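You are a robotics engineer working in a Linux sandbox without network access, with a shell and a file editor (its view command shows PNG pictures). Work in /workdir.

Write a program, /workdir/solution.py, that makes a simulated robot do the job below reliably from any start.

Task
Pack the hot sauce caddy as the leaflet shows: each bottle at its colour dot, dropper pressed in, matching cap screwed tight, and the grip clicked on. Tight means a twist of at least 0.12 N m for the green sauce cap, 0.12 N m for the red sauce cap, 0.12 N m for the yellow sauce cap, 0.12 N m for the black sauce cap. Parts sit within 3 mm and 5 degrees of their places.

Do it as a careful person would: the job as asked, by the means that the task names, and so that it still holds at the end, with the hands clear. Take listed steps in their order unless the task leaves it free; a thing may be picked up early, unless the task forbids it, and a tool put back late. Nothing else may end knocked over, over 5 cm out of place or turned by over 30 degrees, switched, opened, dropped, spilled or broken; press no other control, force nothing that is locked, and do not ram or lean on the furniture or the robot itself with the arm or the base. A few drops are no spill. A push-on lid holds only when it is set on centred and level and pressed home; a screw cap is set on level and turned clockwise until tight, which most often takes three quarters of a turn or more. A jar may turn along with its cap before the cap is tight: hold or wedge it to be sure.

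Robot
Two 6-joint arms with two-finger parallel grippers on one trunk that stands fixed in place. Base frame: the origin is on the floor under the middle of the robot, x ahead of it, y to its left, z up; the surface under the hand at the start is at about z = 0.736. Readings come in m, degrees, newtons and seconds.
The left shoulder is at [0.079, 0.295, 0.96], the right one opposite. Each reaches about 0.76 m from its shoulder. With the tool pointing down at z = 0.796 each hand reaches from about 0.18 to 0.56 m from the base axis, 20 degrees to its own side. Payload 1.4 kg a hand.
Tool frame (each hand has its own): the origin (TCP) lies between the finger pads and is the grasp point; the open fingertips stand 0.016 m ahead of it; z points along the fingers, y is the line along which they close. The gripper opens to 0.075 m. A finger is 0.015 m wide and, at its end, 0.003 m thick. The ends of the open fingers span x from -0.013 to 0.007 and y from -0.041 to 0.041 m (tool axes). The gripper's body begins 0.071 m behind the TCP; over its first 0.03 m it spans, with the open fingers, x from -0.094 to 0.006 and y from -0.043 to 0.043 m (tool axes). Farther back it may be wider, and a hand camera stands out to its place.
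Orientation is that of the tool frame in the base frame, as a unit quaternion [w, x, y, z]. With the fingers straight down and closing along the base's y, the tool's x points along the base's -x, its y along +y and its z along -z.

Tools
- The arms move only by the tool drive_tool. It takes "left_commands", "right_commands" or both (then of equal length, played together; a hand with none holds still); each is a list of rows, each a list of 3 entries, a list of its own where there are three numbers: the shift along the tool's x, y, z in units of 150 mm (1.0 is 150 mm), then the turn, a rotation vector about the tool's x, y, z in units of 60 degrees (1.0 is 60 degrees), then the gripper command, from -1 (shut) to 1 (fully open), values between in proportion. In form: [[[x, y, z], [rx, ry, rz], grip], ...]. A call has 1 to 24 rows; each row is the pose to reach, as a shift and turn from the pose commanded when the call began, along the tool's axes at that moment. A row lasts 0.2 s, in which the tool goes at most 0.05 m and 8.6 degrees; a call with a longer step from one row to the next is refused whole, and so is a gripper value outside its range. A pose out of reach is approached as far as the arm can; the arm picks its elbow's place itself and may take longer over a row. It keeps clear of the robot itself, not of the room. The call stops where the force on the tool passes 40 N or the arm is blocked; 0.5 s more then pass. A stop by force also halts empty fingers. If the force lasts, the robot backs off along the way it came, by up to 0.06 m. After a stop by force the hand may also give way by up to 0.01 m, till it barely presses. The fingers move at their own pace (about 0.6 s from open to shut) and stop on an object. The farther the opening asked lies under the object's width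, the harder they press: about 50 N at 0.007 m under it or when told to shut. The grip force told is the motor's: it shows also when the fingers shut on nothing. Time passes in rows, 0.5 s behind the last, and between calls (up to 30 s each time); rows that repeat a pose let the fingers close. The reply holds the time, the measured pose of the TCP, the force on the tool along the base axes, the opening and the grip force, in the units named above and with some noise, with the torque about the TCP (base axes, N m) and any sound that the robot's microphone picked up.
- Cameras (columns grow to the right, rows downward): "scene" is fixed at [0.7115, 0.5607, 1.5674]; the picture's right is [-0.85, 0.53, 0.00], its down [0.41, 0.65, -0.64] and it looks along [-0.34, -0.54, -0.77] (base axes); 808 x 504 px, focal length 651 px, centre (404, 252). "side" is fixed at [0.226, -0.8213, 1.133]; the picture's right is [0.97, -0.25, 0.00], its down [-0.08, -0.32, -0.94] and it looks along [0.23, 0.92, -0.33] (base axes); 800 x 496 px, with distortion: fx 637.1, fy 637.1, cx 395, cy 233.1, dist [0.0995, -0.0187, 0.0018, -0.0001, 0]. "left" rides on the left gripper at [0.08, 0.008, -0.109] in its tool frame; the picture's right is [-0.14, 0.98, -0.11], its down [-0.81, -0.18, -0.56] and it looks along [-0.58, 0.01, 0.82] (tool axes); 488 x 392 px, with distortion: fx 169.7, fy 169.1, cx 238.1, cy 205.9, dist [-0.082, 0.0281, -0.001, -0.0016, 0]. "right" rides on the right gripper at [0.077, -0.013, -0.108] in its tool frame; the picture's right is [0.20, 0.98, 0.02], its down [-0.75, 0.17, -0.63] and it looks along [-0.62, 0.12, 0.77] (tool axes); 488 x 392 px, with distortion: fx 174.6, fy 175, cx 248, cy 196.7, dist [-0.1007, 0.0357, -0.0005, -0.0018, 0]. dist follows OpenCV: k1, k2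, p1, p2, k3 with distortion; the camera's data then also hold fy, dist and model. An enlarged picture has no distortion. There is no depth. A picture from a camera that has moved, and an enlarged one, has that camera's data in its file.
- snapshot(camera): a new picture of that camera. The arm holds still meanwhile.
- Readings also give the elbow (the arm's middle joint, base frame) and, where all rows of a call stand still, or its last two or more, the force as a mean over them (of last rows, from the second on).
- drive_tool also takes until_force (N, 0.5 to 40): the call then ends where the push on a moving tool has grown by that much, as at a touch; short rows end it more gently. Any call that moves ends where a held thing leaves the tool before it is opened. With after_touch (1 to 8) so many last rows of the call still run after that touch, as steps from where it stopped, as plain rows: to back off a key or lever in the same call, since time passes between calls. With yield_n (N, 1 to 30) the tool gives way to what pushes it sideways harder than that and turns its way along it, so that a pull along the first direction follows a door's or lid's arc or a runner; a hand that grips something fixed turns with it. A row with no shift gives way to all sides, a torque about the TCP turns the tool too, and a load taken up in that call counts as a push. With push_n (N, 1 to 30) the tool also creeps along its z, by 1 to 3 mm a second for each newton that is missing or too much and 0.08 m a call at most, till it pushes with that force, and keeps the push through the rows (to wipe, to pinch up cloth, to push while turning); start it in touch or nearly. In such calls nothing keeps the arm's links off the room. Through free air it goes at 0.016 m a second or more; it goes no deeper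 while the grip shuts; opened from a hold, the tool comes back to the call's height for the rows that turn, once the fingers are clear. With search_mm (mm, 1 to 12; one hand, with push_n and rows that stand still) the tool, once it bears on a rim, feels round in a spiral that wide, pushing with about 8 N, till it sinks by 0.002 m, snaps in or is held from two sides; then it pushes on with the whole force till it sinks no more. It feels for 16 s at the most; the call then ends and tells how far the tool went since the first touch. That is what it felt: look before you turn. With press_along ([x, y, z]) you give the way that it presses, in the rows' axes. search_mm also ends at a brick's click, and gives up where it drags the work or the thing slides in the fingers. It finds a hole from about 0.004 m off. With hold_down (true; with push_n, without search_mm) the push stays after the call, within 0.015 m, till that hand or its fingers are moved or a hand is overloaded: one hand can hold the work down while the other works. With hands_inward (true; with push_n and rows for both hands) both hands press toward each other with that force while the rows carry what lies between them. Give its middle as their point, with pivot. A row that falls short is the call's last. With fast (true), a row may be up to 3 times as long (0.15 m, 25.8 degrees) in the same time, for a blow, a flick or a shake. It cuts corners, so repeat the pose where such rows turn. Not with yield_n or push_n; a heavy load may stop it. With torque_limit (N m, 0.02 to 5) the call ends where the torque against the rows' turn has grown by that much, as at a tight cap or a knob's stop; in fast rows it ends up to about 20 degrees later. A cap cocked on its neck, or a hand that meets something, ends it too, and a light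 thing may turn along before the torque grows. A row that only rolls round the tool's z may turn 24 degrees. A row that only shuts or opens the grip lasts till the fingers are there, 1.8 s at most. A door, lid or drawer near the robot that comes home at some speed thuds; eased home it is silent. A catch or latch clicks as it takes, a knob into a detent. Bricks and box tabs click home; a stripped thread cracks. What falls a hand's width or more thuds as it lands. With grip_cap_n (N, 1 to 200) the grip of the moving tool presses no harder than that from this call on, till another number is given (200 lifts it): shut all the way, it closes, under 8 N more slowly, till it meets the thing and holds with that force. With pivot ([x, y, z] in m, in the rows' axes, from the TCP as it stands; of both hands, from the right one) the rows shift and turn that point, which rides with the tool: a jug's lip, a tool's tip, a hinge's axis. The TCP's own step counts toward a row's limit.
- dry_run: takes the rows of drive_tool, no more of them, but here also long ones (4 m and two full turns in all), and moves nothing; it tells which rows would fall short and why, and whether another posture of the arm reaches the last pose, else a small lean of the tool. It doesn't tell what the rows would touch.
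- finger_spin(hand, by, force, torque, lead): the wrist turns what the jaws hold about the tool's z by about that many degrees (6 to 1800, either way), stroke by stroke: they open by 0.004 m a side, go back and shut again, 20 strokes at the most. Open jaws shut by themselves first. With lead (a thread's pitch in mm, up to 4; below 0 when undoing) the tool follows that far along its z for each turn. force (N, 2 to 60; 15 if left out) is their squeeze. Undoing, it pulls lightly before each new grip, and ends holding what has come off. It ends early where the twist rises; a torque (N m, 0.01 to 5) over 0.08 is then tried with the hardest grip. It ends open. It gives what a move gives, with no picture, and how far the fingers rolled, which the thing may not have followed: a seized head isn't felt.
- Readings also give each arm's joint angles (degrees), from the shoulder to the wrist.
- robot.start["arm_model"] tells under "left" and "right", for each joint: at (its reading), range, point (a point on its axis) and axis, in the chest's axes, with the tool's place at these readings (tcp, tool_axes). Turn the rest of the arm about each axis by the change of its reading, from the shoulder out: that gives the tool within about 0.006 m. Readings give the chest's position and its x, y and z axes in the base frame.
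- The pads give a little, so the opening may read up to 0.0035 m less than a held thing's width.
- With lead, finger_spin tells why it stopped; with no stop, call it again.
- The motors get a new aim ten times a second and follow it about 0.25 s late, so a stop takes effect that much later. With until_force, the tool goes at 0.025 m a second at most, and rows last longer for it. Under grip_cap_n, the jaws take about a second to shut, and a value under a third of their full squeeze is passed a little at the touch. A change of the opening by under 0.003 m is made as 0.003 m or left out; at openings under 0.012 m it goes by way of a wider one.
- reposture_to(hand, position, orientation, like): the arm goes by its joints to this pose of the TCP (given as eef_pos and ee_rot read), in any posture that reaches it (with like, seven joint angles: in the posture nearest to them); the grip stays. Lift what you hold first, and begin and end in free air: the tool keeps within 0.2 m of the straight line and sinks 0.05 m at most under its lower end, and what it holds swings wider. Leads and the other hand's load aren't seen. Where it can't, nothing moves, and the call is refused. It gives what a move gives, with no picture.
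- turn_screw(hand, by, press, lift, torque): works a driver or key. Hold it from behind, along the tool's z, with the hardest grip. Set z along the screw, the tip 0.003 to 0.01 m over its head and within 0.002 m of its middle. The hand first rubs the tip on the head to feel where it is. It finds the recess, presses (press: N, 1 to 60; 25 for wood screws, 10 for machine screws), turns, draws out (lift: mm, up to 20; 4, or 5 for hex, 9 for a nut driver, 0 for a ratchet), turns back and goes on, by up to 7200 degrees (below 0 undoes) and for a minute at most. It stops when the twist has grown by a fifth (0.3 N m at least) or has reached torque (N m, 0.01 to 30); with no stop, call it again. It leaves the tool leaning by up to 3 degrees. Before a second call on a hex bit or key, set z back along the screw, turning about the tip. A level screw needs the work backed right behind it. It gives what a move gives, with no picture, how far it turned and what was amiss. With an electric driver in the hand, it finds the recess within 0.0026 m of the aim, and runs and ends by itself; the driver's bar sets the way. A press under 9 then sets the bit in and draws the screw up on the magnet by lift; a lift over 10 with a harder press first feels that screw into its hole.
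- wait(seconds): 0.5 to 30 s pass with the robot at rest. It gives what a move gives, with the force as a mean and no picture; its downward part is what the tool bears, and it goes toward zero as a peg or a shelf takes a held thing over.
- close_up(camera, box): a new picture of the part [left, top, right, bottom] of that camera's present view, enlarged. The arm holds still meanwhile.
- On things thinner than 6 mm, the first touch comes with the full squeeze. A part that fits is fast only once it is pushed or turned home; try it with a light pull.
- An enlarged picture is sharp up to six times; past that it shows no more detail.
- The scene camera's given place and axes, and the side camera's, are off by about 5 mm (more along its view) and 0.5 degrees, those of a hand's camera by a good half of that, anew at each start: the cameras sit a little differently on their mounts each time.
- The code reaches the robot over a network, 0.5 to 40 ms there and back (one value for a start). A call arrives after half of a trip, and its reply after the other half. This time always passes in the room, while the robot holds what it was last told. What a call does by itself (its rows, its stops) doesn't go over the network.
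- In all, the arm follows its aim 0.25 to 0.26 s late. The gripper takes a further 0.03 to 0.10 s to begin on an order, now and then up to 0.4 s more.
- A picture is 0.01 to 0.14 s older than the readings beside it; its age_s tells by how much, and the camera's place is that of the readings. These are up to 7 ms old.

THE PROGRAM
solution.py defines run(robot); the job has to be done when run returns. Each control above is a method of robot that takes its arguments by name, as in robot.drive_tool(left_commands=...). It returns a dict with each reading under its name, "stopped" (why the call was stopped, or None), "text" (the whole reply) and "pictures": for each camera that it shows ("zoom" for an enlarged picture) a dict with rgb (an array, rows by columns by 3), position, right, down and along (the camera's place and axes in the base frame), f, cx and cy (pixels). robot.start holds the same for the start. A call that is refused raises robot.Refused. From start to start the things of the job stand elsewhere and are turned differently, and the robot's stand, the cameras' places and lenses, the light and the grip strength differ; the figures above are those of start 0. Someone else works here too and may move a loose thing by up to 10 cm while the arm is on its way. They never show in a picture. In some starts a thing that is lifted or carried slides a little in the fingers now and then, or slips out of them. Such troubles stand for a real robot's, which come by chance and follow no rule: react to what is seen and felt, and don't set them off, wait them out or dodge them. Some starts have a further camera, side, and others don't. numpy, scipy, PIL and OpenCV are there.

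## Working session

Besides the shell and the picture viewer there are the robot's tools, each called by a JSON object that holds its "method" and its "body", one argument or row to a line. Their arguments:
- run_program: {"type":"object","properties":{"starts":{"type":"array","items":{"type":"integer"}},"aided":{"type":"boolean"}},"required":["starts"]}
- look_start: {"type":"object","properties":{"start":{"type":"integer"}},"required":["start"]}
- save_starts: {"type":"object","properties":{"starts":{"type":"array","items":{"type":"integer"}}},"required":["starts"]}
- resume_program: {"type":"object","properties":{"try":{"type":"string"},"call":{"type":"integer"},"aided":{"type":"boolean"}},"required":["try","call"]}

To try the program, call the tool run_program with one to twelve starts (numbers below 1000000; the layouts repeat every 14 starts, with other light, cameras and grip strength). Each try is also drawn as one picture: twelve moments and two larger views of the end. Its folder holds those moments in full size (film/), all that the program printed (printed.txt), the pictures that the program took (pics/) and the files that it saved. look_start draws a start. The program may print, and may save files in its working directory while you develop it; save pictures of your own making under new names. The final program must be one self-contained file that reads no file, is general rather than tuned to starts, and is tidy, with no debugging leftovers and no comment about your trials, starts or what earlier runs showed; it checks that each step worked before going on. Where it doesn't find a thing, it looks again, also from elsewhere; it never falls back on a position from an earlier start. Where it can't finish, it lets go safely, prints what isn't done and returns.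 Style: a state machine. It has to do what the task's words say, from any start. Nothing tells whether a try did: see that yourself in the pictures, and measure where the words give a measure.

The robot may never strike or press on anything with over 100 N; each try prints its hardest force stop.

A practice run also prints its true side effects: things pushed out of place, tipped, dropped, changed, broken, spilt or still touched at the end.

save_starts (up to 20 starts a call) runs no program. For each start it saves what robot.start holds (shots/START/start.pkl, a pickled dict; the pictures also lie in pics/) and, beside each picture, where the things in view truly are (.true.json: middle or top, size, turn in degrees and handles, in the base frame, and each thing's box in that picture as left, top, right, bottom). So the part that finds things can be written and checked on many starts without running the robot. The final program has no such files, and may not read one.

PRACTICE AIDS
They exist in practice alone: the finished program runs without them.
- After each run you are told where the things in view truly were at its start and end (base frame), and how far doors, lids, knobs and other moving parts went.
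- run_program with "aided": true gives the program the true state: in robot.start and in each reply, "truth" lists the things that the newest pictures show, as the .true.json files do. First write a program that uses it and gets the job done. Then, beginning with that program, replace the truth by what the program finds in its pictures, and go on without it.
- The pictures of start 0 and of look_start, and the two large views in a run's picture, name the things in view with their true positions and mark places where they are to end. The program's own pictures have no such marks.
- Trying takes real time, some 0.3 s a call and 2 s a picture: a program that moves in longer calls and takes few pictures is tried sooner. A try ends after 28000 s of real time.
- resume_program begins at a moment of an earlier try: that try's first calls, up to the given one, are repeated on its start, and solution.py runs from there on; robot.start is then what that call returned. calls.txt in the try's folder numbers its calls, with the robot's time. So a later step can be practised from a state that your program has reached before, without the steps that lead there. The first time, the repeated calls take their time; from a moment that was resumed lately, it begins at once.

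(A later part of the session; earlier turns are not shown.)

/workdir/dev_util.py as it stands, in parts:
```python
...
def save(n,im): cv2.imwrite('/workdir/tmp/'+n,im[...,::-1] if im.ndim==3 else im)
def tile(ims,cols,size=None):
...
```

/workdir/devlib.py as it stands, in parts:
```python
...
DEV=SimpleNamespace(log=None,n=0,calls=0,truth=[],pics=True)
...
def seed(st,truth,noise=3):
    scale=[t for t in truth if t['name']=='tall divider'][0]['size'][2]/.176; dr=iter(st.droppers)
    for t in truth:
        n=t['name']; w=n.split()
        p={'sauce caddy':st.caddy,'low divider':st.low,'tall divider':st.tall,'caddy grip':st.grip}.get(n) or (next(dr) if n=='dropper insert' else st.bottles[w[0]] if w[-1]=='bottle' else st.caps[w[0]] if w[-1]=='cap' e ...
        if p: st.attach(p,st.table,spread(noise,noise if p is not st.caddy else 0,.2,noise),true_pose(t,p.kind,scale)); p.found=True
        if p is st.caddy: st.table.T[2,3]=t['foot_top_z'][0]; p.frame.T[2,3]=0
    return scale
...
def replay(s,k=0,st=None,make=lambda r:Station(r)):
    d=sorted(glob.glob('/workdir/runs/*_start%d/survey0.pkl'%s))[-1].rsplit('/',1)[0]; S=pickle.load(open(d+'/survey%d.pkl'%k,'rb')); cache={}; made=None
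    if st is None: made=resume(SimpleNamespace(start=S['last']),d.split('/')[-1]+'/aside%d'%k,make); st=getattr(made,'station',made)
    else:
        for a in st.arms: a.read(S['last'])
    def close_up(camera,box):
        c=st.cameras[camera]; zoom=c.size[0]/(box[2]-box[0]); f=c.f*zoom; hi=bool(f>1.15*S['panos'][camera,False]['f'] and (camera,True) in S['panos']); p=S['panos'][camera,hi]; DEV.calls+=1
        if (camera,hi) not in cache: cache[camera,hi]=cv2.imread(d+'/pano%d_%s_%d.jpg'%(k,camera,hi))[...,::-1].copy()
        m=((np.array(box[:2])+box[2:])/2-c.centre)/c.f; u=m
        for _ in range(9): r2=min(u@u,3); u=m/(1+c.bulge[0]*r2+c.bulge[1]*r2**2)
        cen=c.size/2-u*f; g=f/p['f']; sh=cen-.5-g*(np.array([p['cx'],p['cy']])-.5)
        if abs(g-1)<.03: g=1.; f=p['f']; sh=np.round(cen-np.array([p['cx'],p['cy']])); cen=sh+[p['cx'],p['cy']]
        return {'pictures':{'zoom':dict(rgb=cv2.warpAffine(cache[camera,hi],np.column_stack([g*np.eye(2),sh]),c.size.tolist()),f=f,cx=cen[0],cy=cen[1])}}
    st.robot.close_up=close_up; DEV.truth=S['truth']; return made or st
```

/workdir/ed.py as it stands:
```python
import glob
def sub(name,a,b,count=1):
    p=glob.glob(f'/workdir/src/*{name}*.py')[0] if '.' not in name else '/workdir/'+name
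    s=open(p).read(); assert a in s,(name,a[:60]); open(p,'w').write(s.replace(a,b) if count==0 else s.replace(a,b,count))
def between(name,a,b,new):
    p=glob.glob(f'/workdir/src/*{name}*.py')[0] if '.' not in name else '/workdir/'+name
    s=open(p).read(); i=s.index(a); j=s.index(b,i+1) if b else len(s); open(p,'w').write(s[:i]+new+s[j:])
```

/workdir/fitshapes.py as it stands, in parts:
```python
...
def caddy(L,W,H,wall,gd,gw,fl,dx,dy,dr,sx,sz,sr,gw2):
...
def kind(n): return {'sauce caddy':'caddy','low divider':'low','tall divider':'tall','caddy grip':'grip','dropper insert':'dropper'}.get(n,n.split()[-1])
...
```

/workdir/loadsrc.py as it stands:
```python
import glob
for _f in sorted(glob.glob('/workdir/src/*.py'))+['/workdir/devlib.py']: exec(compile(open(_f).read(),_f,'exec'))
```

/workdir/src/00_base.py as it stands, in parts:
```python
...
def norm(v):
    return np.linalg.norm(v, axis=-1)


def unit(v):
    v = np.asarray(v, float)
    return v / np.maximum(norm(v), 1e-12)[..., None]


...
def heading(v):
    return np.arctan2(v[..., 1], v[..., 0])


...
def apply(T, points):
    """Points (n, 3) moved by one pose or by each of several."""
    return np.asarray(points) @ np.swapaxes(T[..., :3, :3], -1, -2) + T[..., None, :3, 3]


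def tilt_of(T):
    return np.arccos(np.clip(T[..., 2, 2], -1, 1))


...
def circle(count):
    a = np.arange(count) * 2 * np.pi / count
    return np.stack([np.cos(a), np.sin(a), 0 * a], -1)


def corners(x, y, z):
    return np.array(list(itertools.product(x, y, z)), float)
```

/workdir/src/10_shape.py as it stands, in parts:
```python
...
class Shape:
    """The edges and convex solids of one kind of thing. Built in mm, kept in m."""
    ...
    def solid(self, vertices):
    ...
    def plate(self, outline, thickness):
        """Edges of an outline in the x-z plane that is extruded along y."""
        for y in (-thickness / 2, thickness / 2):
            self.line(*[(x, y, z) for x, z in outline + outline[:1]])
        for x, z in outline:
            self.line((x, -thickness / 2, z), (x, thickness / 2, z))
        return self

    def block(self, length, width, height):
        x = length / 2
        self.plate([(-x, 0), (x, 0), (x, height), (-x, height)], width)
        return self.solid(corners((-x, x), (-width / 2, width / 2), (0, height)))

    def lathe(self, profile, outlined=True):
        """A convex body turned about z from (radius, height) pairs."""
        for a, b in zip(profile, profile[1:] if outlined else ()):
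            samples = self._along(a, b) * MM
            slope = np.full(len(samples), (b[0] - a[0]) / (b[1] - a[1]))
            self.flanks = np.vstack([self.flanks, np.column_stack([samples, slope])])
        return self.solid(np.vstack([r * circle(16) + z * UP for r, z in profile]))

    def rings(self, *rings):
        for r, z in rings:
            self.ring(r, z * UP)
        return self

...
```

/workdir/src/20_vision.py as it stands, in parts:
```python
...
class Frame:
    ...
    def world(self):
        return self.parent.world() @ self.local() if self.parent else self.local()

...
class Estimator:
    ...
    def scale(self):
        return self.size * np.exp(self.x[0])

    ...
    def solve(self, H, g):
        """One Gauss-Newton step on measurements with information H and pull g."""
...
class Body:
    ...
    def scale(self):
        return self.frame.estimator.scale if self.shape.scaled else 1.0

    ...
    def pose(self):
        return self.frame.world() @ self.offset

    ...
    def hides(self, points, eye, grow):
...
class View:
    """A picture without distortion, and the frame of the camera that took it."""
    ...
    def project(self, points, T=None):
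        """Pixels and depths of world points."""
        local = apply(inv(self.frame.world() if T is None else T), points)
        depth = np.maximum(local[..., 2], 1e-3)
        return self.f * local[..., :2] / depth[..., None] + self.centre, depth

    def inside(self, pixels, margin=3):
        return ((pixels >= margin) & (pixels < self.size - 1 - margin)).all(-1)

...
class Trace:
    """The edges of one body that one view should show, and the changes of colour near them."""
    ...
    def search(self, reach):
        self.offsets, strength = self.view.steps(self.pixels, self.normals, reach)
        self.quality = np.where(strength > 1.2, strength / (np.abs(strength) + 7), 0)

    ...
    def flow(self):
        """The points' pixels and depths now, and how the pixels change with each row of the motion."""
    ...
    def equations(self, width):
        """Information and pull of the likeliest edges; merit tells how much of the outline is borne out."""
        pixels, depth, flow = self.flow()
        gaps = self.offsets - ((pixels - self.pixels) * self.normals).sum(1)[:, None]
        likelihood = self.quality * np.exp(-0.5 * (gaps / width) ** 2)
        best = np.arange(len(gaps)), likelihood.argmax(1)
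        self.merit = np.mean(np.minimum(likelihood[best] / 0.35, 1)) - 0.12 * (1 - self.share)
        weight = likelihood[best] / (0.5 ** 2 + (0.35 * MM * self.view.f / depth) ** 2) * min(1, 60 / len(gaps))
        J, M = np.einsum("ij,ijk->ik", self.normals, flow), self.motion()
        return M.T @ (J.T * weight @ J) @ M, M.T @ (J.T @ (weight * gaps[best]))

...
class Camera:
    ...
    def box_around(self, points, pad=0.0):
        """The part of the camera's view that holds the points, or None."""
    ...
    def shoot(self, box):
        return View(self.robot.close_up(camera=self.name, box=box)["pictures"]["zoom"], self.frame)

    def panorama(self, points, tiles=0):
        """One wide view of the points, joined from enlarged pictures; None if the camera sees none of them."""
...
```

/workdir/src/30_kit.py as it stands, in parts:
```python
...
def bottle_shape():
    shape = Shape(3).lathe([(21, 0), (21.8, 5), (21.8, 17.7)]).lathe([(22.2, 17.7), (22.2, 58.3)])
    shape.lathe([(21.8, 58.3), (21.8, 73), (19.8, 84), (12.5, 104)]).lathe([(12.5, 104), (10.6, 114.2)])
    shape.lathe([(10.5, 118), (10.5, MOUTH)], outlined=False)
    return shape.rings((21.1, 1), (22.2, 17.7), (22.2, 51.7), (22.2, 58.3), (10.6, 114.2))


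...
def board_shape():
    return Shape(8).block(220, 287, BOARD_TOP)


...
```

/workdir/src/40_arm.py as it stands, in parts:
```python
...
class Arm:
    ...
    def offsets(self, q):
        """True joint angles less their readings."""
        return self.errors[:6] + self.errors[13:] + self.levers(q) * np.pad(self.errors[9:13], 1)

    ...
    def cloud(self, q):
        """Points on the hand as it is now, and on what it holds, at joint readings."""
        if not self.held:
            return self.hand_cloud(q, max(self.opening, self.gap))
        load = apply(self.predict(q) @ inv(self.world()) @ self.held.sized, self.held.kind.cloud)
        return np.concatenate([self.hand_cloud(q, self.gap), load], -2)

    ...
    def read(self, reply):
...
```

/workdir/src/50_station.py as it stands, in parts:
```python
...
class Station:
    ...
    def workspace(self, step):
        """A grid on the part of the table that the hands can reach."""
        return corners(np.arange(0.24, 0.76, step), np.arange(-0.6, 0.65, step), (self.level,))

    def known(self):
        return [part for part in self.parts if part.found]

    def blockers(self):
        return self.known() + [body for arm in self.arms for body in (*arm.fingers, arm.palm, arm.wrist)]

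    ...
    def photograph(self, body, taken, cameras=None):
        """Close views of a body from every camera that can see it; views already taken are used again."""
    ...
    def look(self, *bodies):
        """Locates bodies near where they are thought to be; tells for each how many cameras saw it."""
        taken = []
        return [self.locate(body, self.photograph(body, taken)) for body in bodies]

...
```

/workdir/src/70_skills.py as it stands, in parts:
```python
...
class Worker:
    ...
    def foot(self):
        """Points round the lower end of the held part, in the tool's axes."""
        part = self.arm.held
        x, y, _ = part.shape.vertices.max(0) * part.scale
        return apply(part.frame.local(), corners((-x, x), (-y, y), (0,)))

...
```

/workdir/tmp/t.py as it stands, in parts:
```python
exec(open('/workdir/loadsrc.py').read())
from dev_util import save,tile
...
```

View /workdir/tmp/a.png

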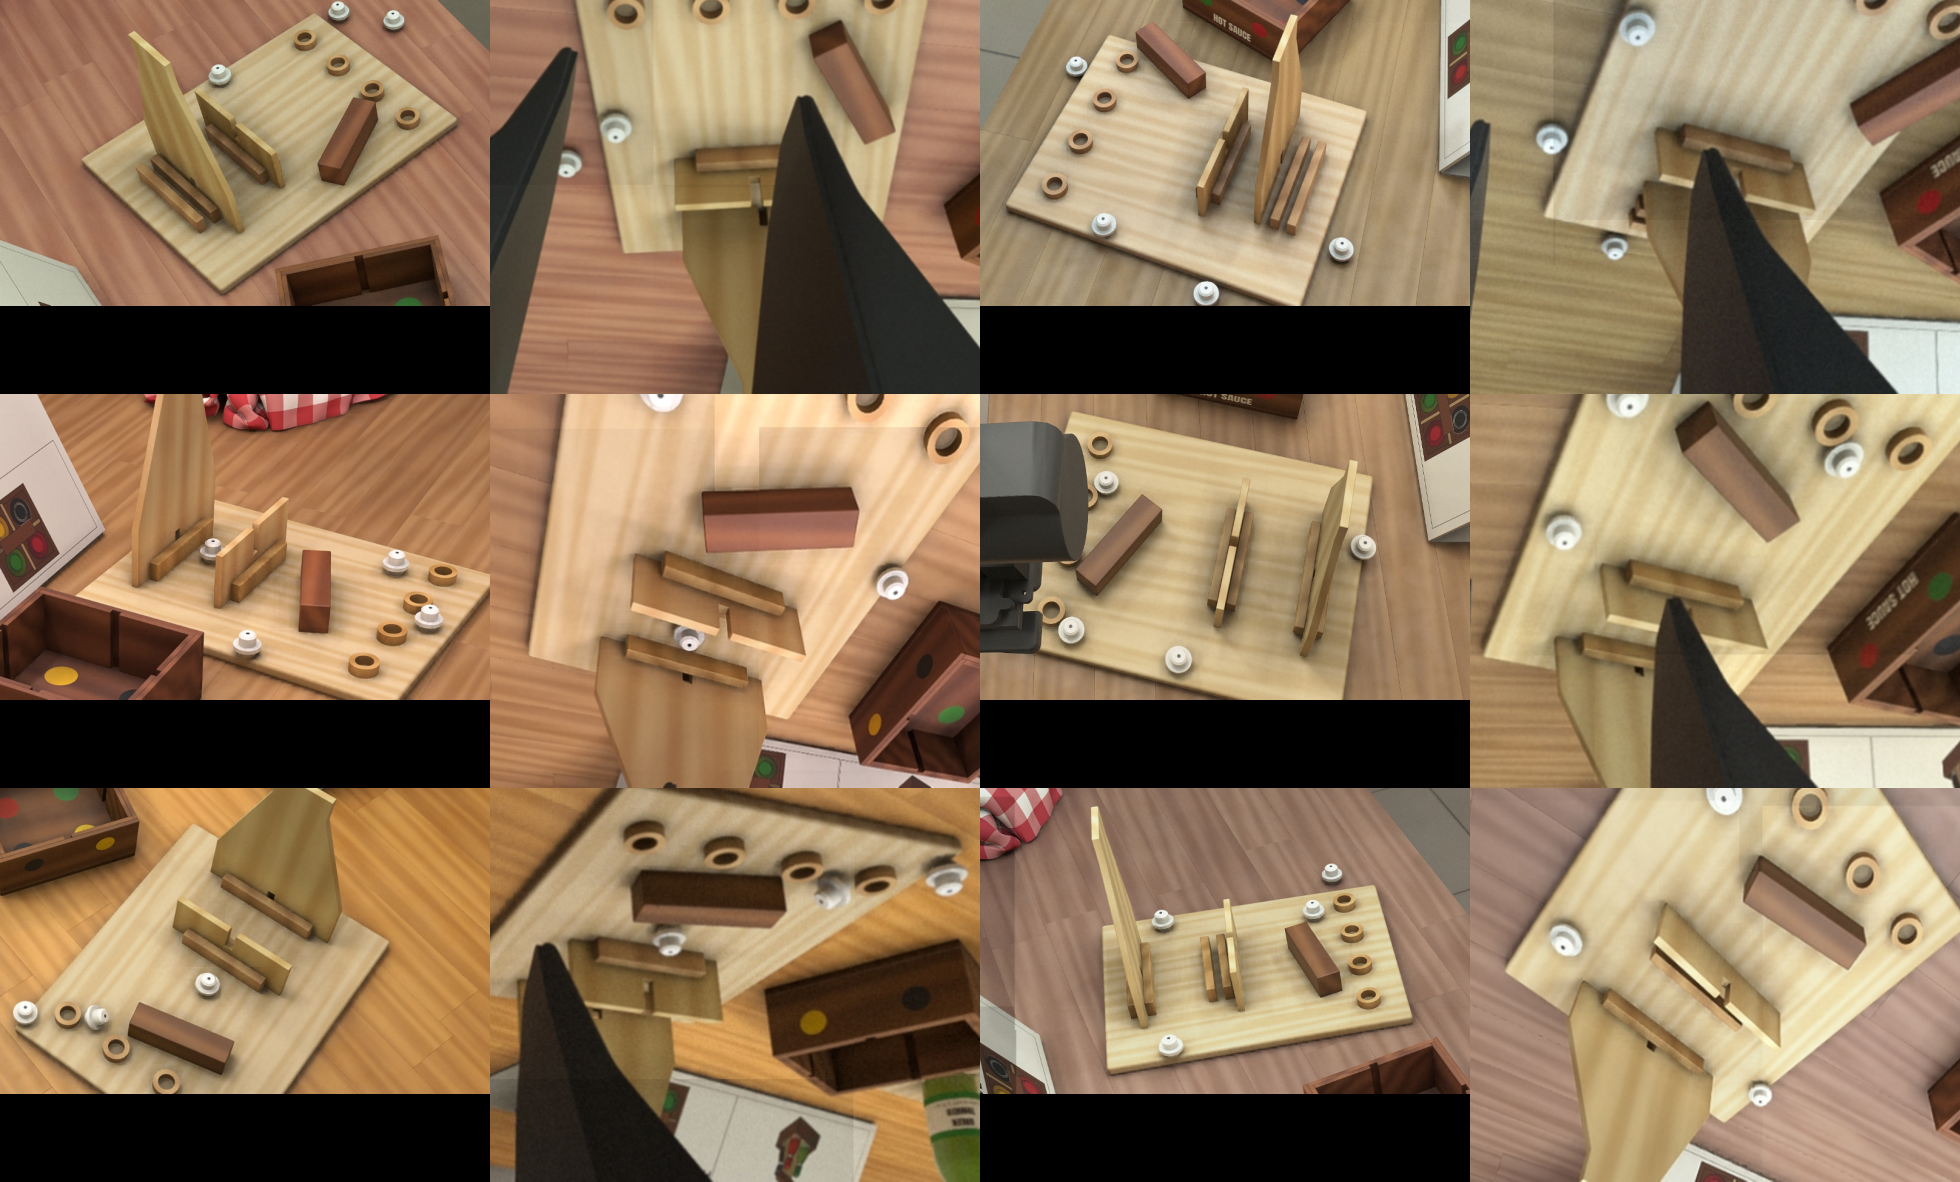

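```bash
cd /workdir/tmp && cat > ref.py <<'EOF'
exec(open('/workdir/loadsrc.py').read())
from dev_util import save,tile
from collections import defaultdict
DEV.pics=False; acc=defaultdict(lambda:[np.zeros((2,2)),np.zeros(2),0,0]); ims=[]
for s in range(13):
    st=replay(s); sc=seed(st,DEV.truth); t=time.time(); n=st.look(*st.known())
    err=np.array([p.centre-min((t['centre'] for t in DEV.truth),key=lambda c:norm(c-p.centre)) for p in st.known()])/MM
    print(s,'%.3f %.3f'%(sc,st.scale),''.join(map(str,n)),err.mean(0),err.std(0),'%.1fs'%(time.time()-t))
    for p in st.known():
        if not p.kind.round or tilt_of(p.pose)>.1: continue
        for v in st.photograph(p,[]):
            tr=Trace(v,p,st.blockers())
            if len(tr.ids)<20: continue
            tr.search(5); L=tr.quality*np.exp(-.5*(tr.offsets/2.5)**2); b=np.arange(len(L)),L.argmax(1); _,_,fl=tr.flow()
            J=np.einsum('ij,ijk->ik',tr.normals,fl[...,:3])@p.pose[:3,:3]*MM
            for i,P,j,g,w in zip(tr.ids,tr.points,J,tr.offsets[b],L[b]):
                ring=i<len(p.shape.points); a=np.array([j@unit(P*[1,1,0]),j[2]*ring]); k=norm(j)
                A=acc[p.kind.name,ring,round(P[2]/MM,1) if ring else round(P[2]/MM/(8 if p.kind is BOTTLE else 3))*(8 if p.kind is BOTTLE else 3),round(norm(P[:2])/MM,1) if ring else 0]
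                A[0]+=w*np.outer(a,a)/k**2; A[1]+=w*a*g/k**2; A[2]+=min(w/.35,1); A[3]+=1
    if s in(3,12,9):
      for c0 in (st.low.centre-(.03,0,0),np.mean([b.centre for b in [*st.bottles.values(),st.caps['yellow'],st.caps['black']]],0)):
        c=st.cameras['scene']; v=c.shoot(c.box_around([c0],.24)); X,Y=np.meshgrid(np.arange(-200,200,2/3),np.arange(200,-200,-2/3))
        R=rot(2,heading(st.low.pose[:3,0])-np.pi/2 if c0[1]<0 else 0)
        P=np.stack([X,Y,0*X],-1)*MM*st.scale@R.T+(*c0[:2],st.level+.01*st.scale); im=cv2.remap(v.rgb,v.project(P)[0].astype(np.float32),None,cv2.INTER_LINEAR)
        im[::30,::3]=im[::3,::30]=(0,0,255); ims.append(im)
for k in sorted(acc): A=acc[k]; print(*k,np.linalg.solve(A[0]+.5*np.eye(2),A[1]),'%.2f'%(A[2]/A[3]),A[3],end=' | ')
save('a.png',tile(ims[::2]+ims[1::2],3))
EOF
python3 ref.py
```

```text
0 0.949 0.947 4444344444444443 [0.1 0.1 1.1] [0.3 0.4 0.3] 2.8s
1 0.943 0.938 4444434444444144 [0.1 0.1 0.5] [0.3 0.4 0.3] 2.8s
2 0.943 0.943 4444444444444414 [0.1 0.0 0.5] [0.3 0.3 0.3] 2.3s
3 0.960 0.960 4444444443444442 [ 0.1 -0.2  0.9] [0.3 0.3 0.3] 2.6s
4 1.074 1.072 4434444444444444 [0.0 0.2 1.7] [0.3 0.3 0.5] 2.4s
5 1.051 1.049 4434344404443444 [-0.0  0.2  1.2] [0.3 0.6 0.4] 2.8s
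6 0.949 0.945 4444344443442444 [ 0.1 -0.1  0.5] [0.3 0.2 0.2] 2.6s
7 1.011 1.012 4444440443434444 [0.1 0.0 0.8] [0.3 0.3 0.4] 2.8s
8 0.994 0.991 4444433334443434 [0.2 0.0 0.2] [0.4 0.3 0.3] 3.0s
9 1.057 1.053 4444444444444244 [0.2 0.1 1.1] [0.4 0.3 0.4] 2.5s
10 1.000 0.994 443444444344144 [0.1 0.1 2.2] [0.4 0.9 0.3] 2.7s
11 0.989 0.988 4444442443444414 [0.2 0.1 0.4] [0.3 0.3 0.3] 2.8s
12 0.926 0.924 4444044444444444 [0.1 0.0 1.2] [0.3 0.3 0.2] 2.5s
bottle False 0 0 [-0.2  0.0] 0.92 607 | bottle False 8 0 [-0.4  0.0] 0.96 619 | bottle False 16 0 [-0.0  0.0] 1.00 886 | bottle False 24 0 [0.1 0.0] 0.95 967 | bottle False 32 0 [0.0 0.0] 0.96 647 | bottle False 40 0 [0.1 0.0] 0.95 986 | bottle False 48 0 [-0.1  0.0] 0.98 1000 | bottle False 56 0 [0.1 0.0] 0.99 1014 | bottle False 64 0 [-0.1  0.0] 0.99 685 | bottle False 72 0 [-0.1  0.0] 0.99 1031 | bottle False 80 0 [-0.0  0.0] 0.99 1039 | bottle False 88 0 [-0.0  0.0] 0.97 1052 | bottle False 96 0 [0.1 0.0] 0.99 1054 | bottle False 104 0 [0.1 0.0] 1.00 1061 | bottle False 112 0 [0.0 0.0] 1.00 724 | bottle True 1.0 21.1 [ 0.1 -0.1] 0.93 3280 | bottle True 17.7 22.2 [0.0 0.3] 0.99 3937 | bottle True 51.7 22.2 [0.0 0.0] 1.00 4143 | bottle True 58.3 22.2 [ 0.1 -0.3] 0.95 4424 | bottle True 114.2 10.6 [0.0 0.1] 0.99 2631 | cap False 0 0 [-0.1  0.0] 0.99 369 | cap False 3 0 [-0.0  0.0] 1.00 740 | cap False 6 0 [-0.1  0.0] 0.99 744 | cap False 9 0 [-0.1  0.0] 1.00 753 | cap False 12 0 [-0.1  0.0] 0.99 764 | cap False 15 0 [-0.1  0.0] 0.99 773 | cap False 18 0 [-0.1  0.0] 0.99 776 | cap False 21 0 [-0.1  0.0] 1.00 778 | cap False 24 0 [-0.1  0.0] 1.00 779 | cap False 27 0 [-0.0  0.0] 1.00 1076 | cap False 30 0 [-0.0  0.0] 1.00 296 | cap True 0.0 13.9 [ 0.0 -0.1] 0.99 5748 | cap True 27.8 13.9 [ 0.1 -0.0] 0.99 9360 | cap True 29.9 12.1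 [-0.0  0.0] 0.97 1765 | cap True 29.9 12.2 [-0.0  0.1] 0.97 8043 | dropper False 0 0 [-0.0  0.0] 0.85 428 | dropper False 3 0 [-0.0  0.0] 0.94 218 | dropper False 6 0 [-0.1  0.0] 0.98 691 | dropper False 9 0 [-0.0  0.0] 0.98 698 | dropper False 12 0 [-0.0  0.0] 0.92 1055 | dropper False 15 0 [0.0 0.0] 0.92 936 | dropper False 18 0 [0.1 0.0] 1.00 233 | dropper True 5.8 10.2 [-0.2 -0.1] 0.98 5075 | dropper True 8.8 10.2 [0.1 0.1] 1.00 7675 | dropper True 16.0 6.4 [ 0.1 -0.1] 0.96 4977 | dropper True 17.5 1.4 [-0.3 -0.0] 0.99 1424 | 
```

View /workdir/tmp/a.png

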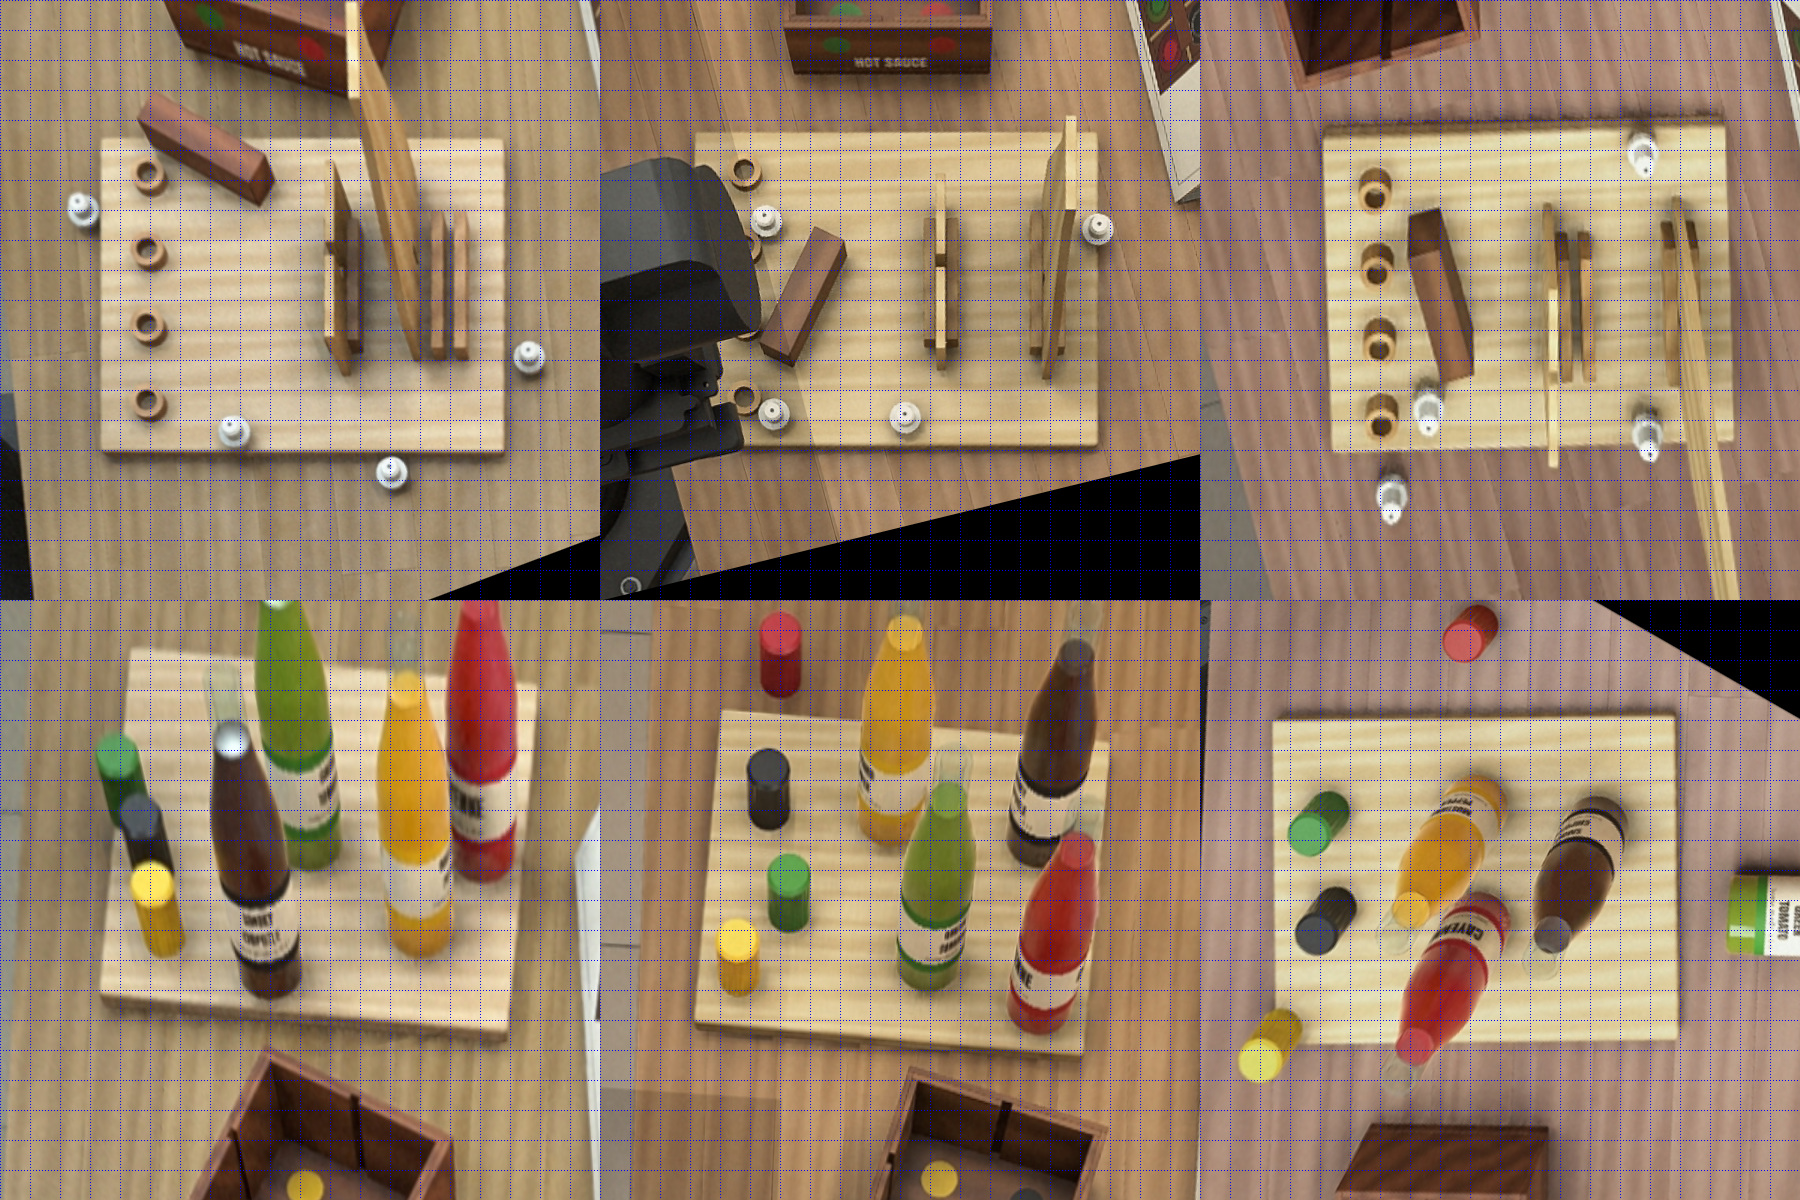

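```bash
cd /workdir && python3 - <<'EOF'
from ed import *
between('kit','def bottle_shape','def cap_shape','''def bottle_shape():
    shape = Shape(3).lathe([(20.9, 0), (21.4, 5), (21.6, 18)]).lathe([(22.2, 18), (22.2, 58)])
    shape.lathe([(21.7, 58), (21.7, 73), (19.8, 84), (12.6, 104)]).lathe([(12.6, 104), (10.6, 114.3)])
    shape.lathe([(10.5, 118), (10.5, MOUTH)], outlined=False)
    return shape.rings((21.1, 0.9), (22.2, 18), (22.2, 24.3), (22.2, 51.7), (22.2, 58), (10.6, 114.3))


''')
between('kit','def board_shape','# -------','''def board_shape():
    return Shape(8).block(268, 218, BOARD_TOP)


def parts_board_shape():
    shape = Shape(6).block(268, 208, BOARD_TOP)
    for x in (24, 40, 92, 108):
        shape.block(7.6, 86, 15.5, (x, BOARD_TOP))
    for y in (-75, -25, 25, 75):
        for radius in (7.2, 11):
            shape.ring(radius, (-101, y, BOARD_TOP + 8))
        shape.solid(np.vstack([10.8 * circle(12) + (-101, y, BOARD_TOP + z) for z in (0, 8)]))
    return shape


''')
between('shape','    def block','    def lathe','''    def block(self, length, width, height, foot=(0, 0)):
        (left, right), (bottom, top) = foot[0] + np.array([-0.5, 0.5]) * length, (foot[1], foot[1] + height)
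        self.plate([(left, bottom), (right, bottom), (right, top), (left, top)], width)
        return self.solid(corners((left, right), (-width / 2, width / 2), (bottom, top)))

''')
EOF
cd tmp; cat > col.py <<'EOF'
exec(open('/workdir/loadsrc.py').read())
from dev_util import save,tile
from collections import defaultdict
DEV.pics=False; C=defaultdict(list)
for s in range(13):
    st=replay(s); sc=seed(st,DEV.truth); n=st.look(*st.known()); ok=[p for p,k in zip(st.known(),n) if k]
    views=[c.panorama(st.workspace(.04)) for c in st.cameras.values()]
    def add(name,P,v):
        eye=v.frame.world()[:3,3]; px=v.project(P)[0]; m=v.inside(px)&~np.any([b.hides(P+2*MM*unit(eye-P),eye,0) for b in st.blockers()],0)
        if m.sum()>4: px=px[m].round().astype(int); C[name].append(np.median(v.rgb[px[:,1],px[:,0]],0))
    for v in views:
        for p in ok:
            if p.kind is BOTTLE: P=np.vstack([r*circle(24)+z*UP for r,z in((21.7,65),(21.5,74),(19.8,84),(16,94))])*MM
            else: P=p.shape.cloud(.004)
            add(str(p),apply(p.sized,P),v)
        for c,cell in zip(COLOURS,CELLS):
            add('floor '+c,apply(st.caddy.sized,(6*circle(12)+np.array([*cell,1])*(DOT_X,DOT_Y,FLOOR))*MM),v)
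            add('wall '+c,apply(st.caddy.sized,(4*circle(12)[:,[0,2,1]]+np.array([*cell,1])*(34,60,35))*MM),v)
        add('table',st.caddy.pose[:3,3]+(-.12,0,0)+.02*circle(12),v)
pickle.dump(dict(C),open('col.pkl','wb'))
im=np.full((900,1500,3),128,np.uint8)
for k,v in sorted(C.items()):
    v=np.array(v); h=cv2.cvtColor(np.float32(v[None]/255),cv2.COLOR_RGB2HSV)[0]; h[:,0]=(h[:,0]+90)%360-90; h[:,1:]*=100
    print('%-14s'%k,len(v),*np.percentile(h,[0,10,50,90,100],axis=0).T.round().astype(int))
EOF
python3 col.py
```

```text
black bottle   51 [13 18 25 31 37] [31 45 55 64 67] [21 23 29 36 56]
black cap      52 [22 25 39 52 70] [13 21 37 49 52] [16 21 26 34 38]
caddy          52 [17 18 23 27 29] [49 52 64 73 81] [20 24 31 38 49]
dropper        192 [  0  24  35  60 175] [ 0  7 16 26 41] [ 0 57 73 84 95]
floor black    16 [-45   0  45 214 255] [ 2  3  7 16 19] [14 17 21 25 26]
floor green    15 [ 88 104 111 117 121] [44 46 51 55 56] [39 41 44 52 54]
floor red      16 [-4 -4  1  7  8] [64 66 70 77 83] [55 56 64 73 76]
floor yellow   23 [40 42 45 48 49] [66 70 79 86 91] [63 66 77 85 98]
green bottle   47 [41 58 68 76 80] [49 59 66 74 81] [33 37 45 53 56]
green cap      48 [  0  70  86  98 225] [ 0 42 49 57 61] [ 0 30 38 47 55]
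grip           52 [ 0 21 25 30 31] [ 0 44 53 61 68] [ 0 33 43 48 53]
low divider    52 [ 0 28 33 38 42] [ 0 45 53 63 68] [ 0 40 55 65 69]
red bottle     50 [-2  2 10 14 17] [48 64 78 88 98] [47 51 59 69 75]
red cap        48 [ 0  3 10 15 21] [52 61 72 79 86] [39 44 50 61 64]
table          52 [ 0 20 25 39 41] [ 0 30 48 56 64] [ 0 60 71 91 99]
tall divider   52 [25 30 36 39 43] [35 42 51 58 65] [46 50 59 70 74]
wall black     17 [19 21 27 32 38] [27 34 45 50 54] [10 11 14 21 26]
wall green     31 [ 20  61  92 100 104] [40 49 59 68 75] [21 24 33 39 59]
wall red       28 [-1  1  7 13 23] [57 63 79 91 96] [34 38 50 58 64]
wall yellow    19 [34 35 39 44 45] [ 69  82  94  98 100] [44 50 61 71 74]
yellow bottle  48 [  0  37  40  43 249] [ 0 74 83 91 96] [ 0 60 72 80 91]
yellow cap     52 [ 0 35 39 45 49] [ 0 61 73 79 83] [ 0 56 66 74 76]
```

```bash
cd /workdir/tmp; python3 - <<'EOF'
s=open('col.py').read()
s=s.replace("def add(name,P,v):","def add(name,P,v,own=None):").replace("for b in st.blockers()]","for b in st.blockers() if b is not own]")
s=s.replace("P=np.vstack([r*circle(24)+z*UP for r,z in((21.7,65),(21.5,74),(19.8,84),(16,94))])*MM","P=corners((-7,0,7),(-7,0,7),(78,88,98))*MM")
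s=s.replace("else: P=p.shape.cloud(.004)","elif p.kind is CAP: P=corners((-6,0,6),(-6,0,6),(10,16,22))*MM\n            elif p.kind is DROPPER: P=corners((-3,0,3),(-3,0,3),(8,11,14))*MM\n            else: P=p.shape.cloud(.004)")
s=s.replace("apply(p.sized,P),v)","apply(p.sized,P),v,p)").replace("c.panorama(st.workspace(.04))","c.panorama(np.vstack([st.workspace(.04),st.workspace(.04)+.16*UP]))")
s=s.replace("    for v in views:","    if s==2: save('a.png',tile([v.rgb for v in views],2,(700,450)))\n    for v in views:")
open('col.py','w').write(s)
EOF
python3 col.py
```

```text
black bottle   49 [ 0 15 22 27 28] [ 0 42 56 69 73] [ 0 20 25 28 33]
black cap      51 [-60  12  33 192 264] [ 0  5 29 48 53] [13 16 20 35 39]
caddy          52 [16 18 22 27 28] [50 57 69 75 82] [20 25 32 38 45]
dropper        191 [ -4  20  40 107 186] [ 0  3  9 22 38] [  0  54  75  96 100]
floor black    16 [-45   0  45 214 255] [ 2  3  7 16 19] [14 17 21 25 26]
floor green    15 [ 88 104 111 117 121] [44 46 51 55 56] [39 41 44 52 54]
floor red      16 [-4 -4  1  7  8] [64 66 70 77 83] [55 56 64 73 76]
floor yellow   23 [40 42 45 48 49] [66 70 79 86 91] [63 66 77 85 98]
green bottle   44 [ 0 65 71 79 81] [ 0 64 72 77 85] [ 0 37 43 52 58]
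green cap      48 [  0  89 102 119 220] [ 0 42 55 66 69] [ 0 25 37 65 75]
grip           52 [ 0 18 24 28 31] [ 0 39 55 69 74] [ 0 29 43 56 65]
low divider    52 [27 29 33 38 42] [37 46 54 66 69] [36 44 56 67 71]
red bottle     48 [-4 -2  7 12 15] [64 73 82 92 98] [45 52 59 69 77]
red cap        46 [-7 -4  4 10 13] [53 63 76 87 89] [35 39 54 85 91]
table          52 [ 0 20 25 39 41] [ 0 30 48 56 64] [ 0 60 71 91 99]
tall divider   52 [26 30 36 39 43] [35 43 51 59 65] [45 50 59 70 75]
wall black     17 [19 21 27 32 38] [27 34 45 50 54] [10 11 14 21 26]
wall green     31 [ 20  61  92 100 104] [40 49 59 68 75] [21 24 33 39 59]
wall red       28 [-1  1  7 13 23] [57 63 79 91 96] [34 38 50 58 64]
wall yellow    19 [34 35 39 44 45] [ 69  82  94  98 100] [44 50 61 71 74]
yellow bottle  46 [ 0 38 41 45 46] [  0  77  87  96 100] [ 0 61 74 81 91]
yellow cap     52 [ 0 37 44 52 55] [ 0 64 83 94 98] [  0  55  71  97 100]
```

View /workdir/tmp/a.png

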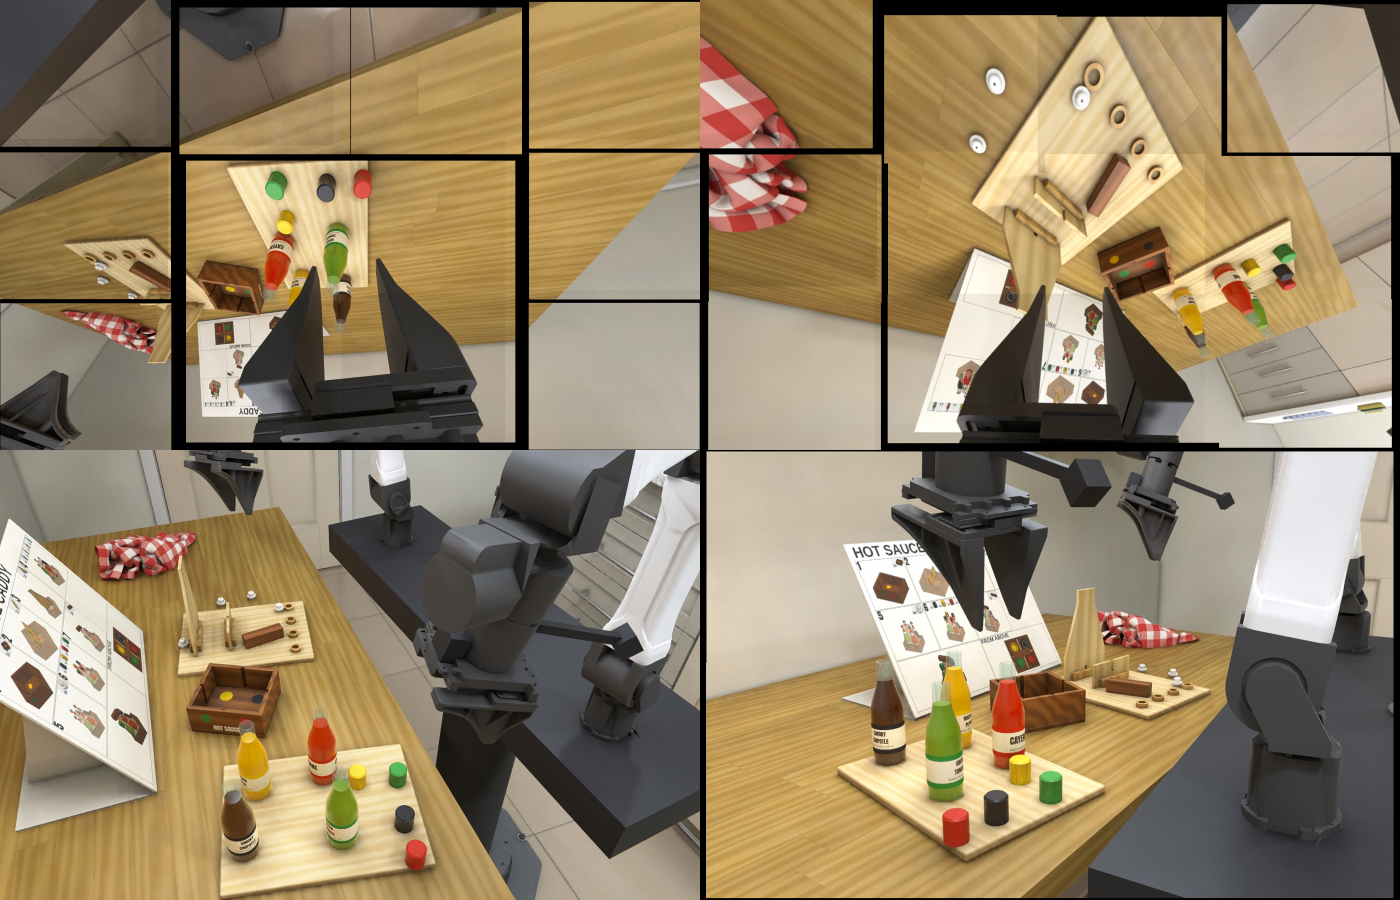

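```bash
cd /workdir && python3 - <<'EOF'
from ed import *
sub('devlib.py',"    st.robot.close_up=close_up;","    for n,c in st.cameras.items(): c.panorama=lambda pts,n=n,c=c:View(dict(S['panos'][n,False],rgb=cv2.imread(d+'/pano%d_%s_0.jpg'%(k,n))[...,::-1]),c.frame)\n    st.robot.close_up=close_up;")
between('tmp/col.py',"    v=np.array(v);",None,"""    v=np.log(np.array(v)+15.); h=np.column_stack([v[:,0]-v[:,1],v[:,1]-v[:,2],(v[:,0]+v[:,1])/2])*100
    print('%-14s'%k,len(v),np.exp(np.median(v,0)).round().astype(int)-15,*np.percentile(h-np.median(h,0),[0,5,95,100],axis=0).T.round().astype(int))
""")
EOF
cd tmp; python3 col.py
```

```text
black bottle   49 [63 40 26] [-11 -10   9  12] [-21 -19  18  30] [-17 -15  15  27]
black cap      51 [52 46 36] [-20 -13  11  14] [-23 -21  10  15] [-40 -33  52  55]
caddy          52 [81 48 26] [-9 -8 10 13] [-21 -13  21  24] [-37 -24  20  32]
dropper        191 [192 182 168] [-12  -8   8  13] [-7 -6 10 20] [-56 -38  27  30]
floor black    16 [51 52 50] [-7 -4  7 11] [-8 -8  4  5] [-29 -19  16  19]
floor green    15 [ 68 113  55] [-16 -12  10  20] [-11 -10   7   9] [-10 -10  13  14]
floor red      16 [164  50  47] [-19 -16  16  16] [-14 -13  27  37] [-10  -8  17  18]
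floor yellow   23 [196 156  41] [-4 -4  9 10] [-30 -22  56  61] [-19 -18  12  18]
green bottle   45 [ 95 112  32] [-12  -9  10  11] [-23 -21  13  34] [-23 -15  16  21]
green cap      48 [64 94 42] [-22 -19  13  37] [-67 -21  18  20] [-59 -36  47  56]
grip           52 [109  73  50] [-17 -12  11  15] [-19 -16  19  24] [-51 -37  29  40]
low divider    52 [143 110  67] [-13  -8  11  14] [-12 -12  12  16] [-40 -26  20  22]
red bottle     48 [151  40  25] [-19 -14  16  19] [-41 -39  59  96] [-18 -15  15  25]
red cap        46 [146  40  30] [-33 -22  28  34] [-31 -24  35  41] [-39 -33  51  60]
table          52 [183 142 100] [-17 -15  10  13] [-22 -21  23  29] [-27 -17  21  25]
tall divider   52 [152 119  76] [-11  -7  11  13] [-12 -10  10  16] [-21 -18  21  24]
wall black     17 [36 28 21] [-13  -9   6   6] [-7 -5  7  9] [-26 -21  42  46]
wall green     31 [54 83 33] [-20 -14  55  72] [-40 -31  18  23] [-36 -34  37  54]
wall red       28 [127  37  26] [-56 -40  27  36] [-33 -30  40  42] [-28 -27  32  46]
wall yellow    19 [155 111  11] [-10  -6  14  17] [-75 -40  71  72] [-36 -29  12  12]
yellow bottle  46 [187 131  21] [-6 -5 10 10] [-40 -33  73 101] [-17 -13  14  20]
yellow cap     52 [181 131  30] [-18 -16  16  18] [-47 -43  43  52] [-44 -21  39  44]
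```

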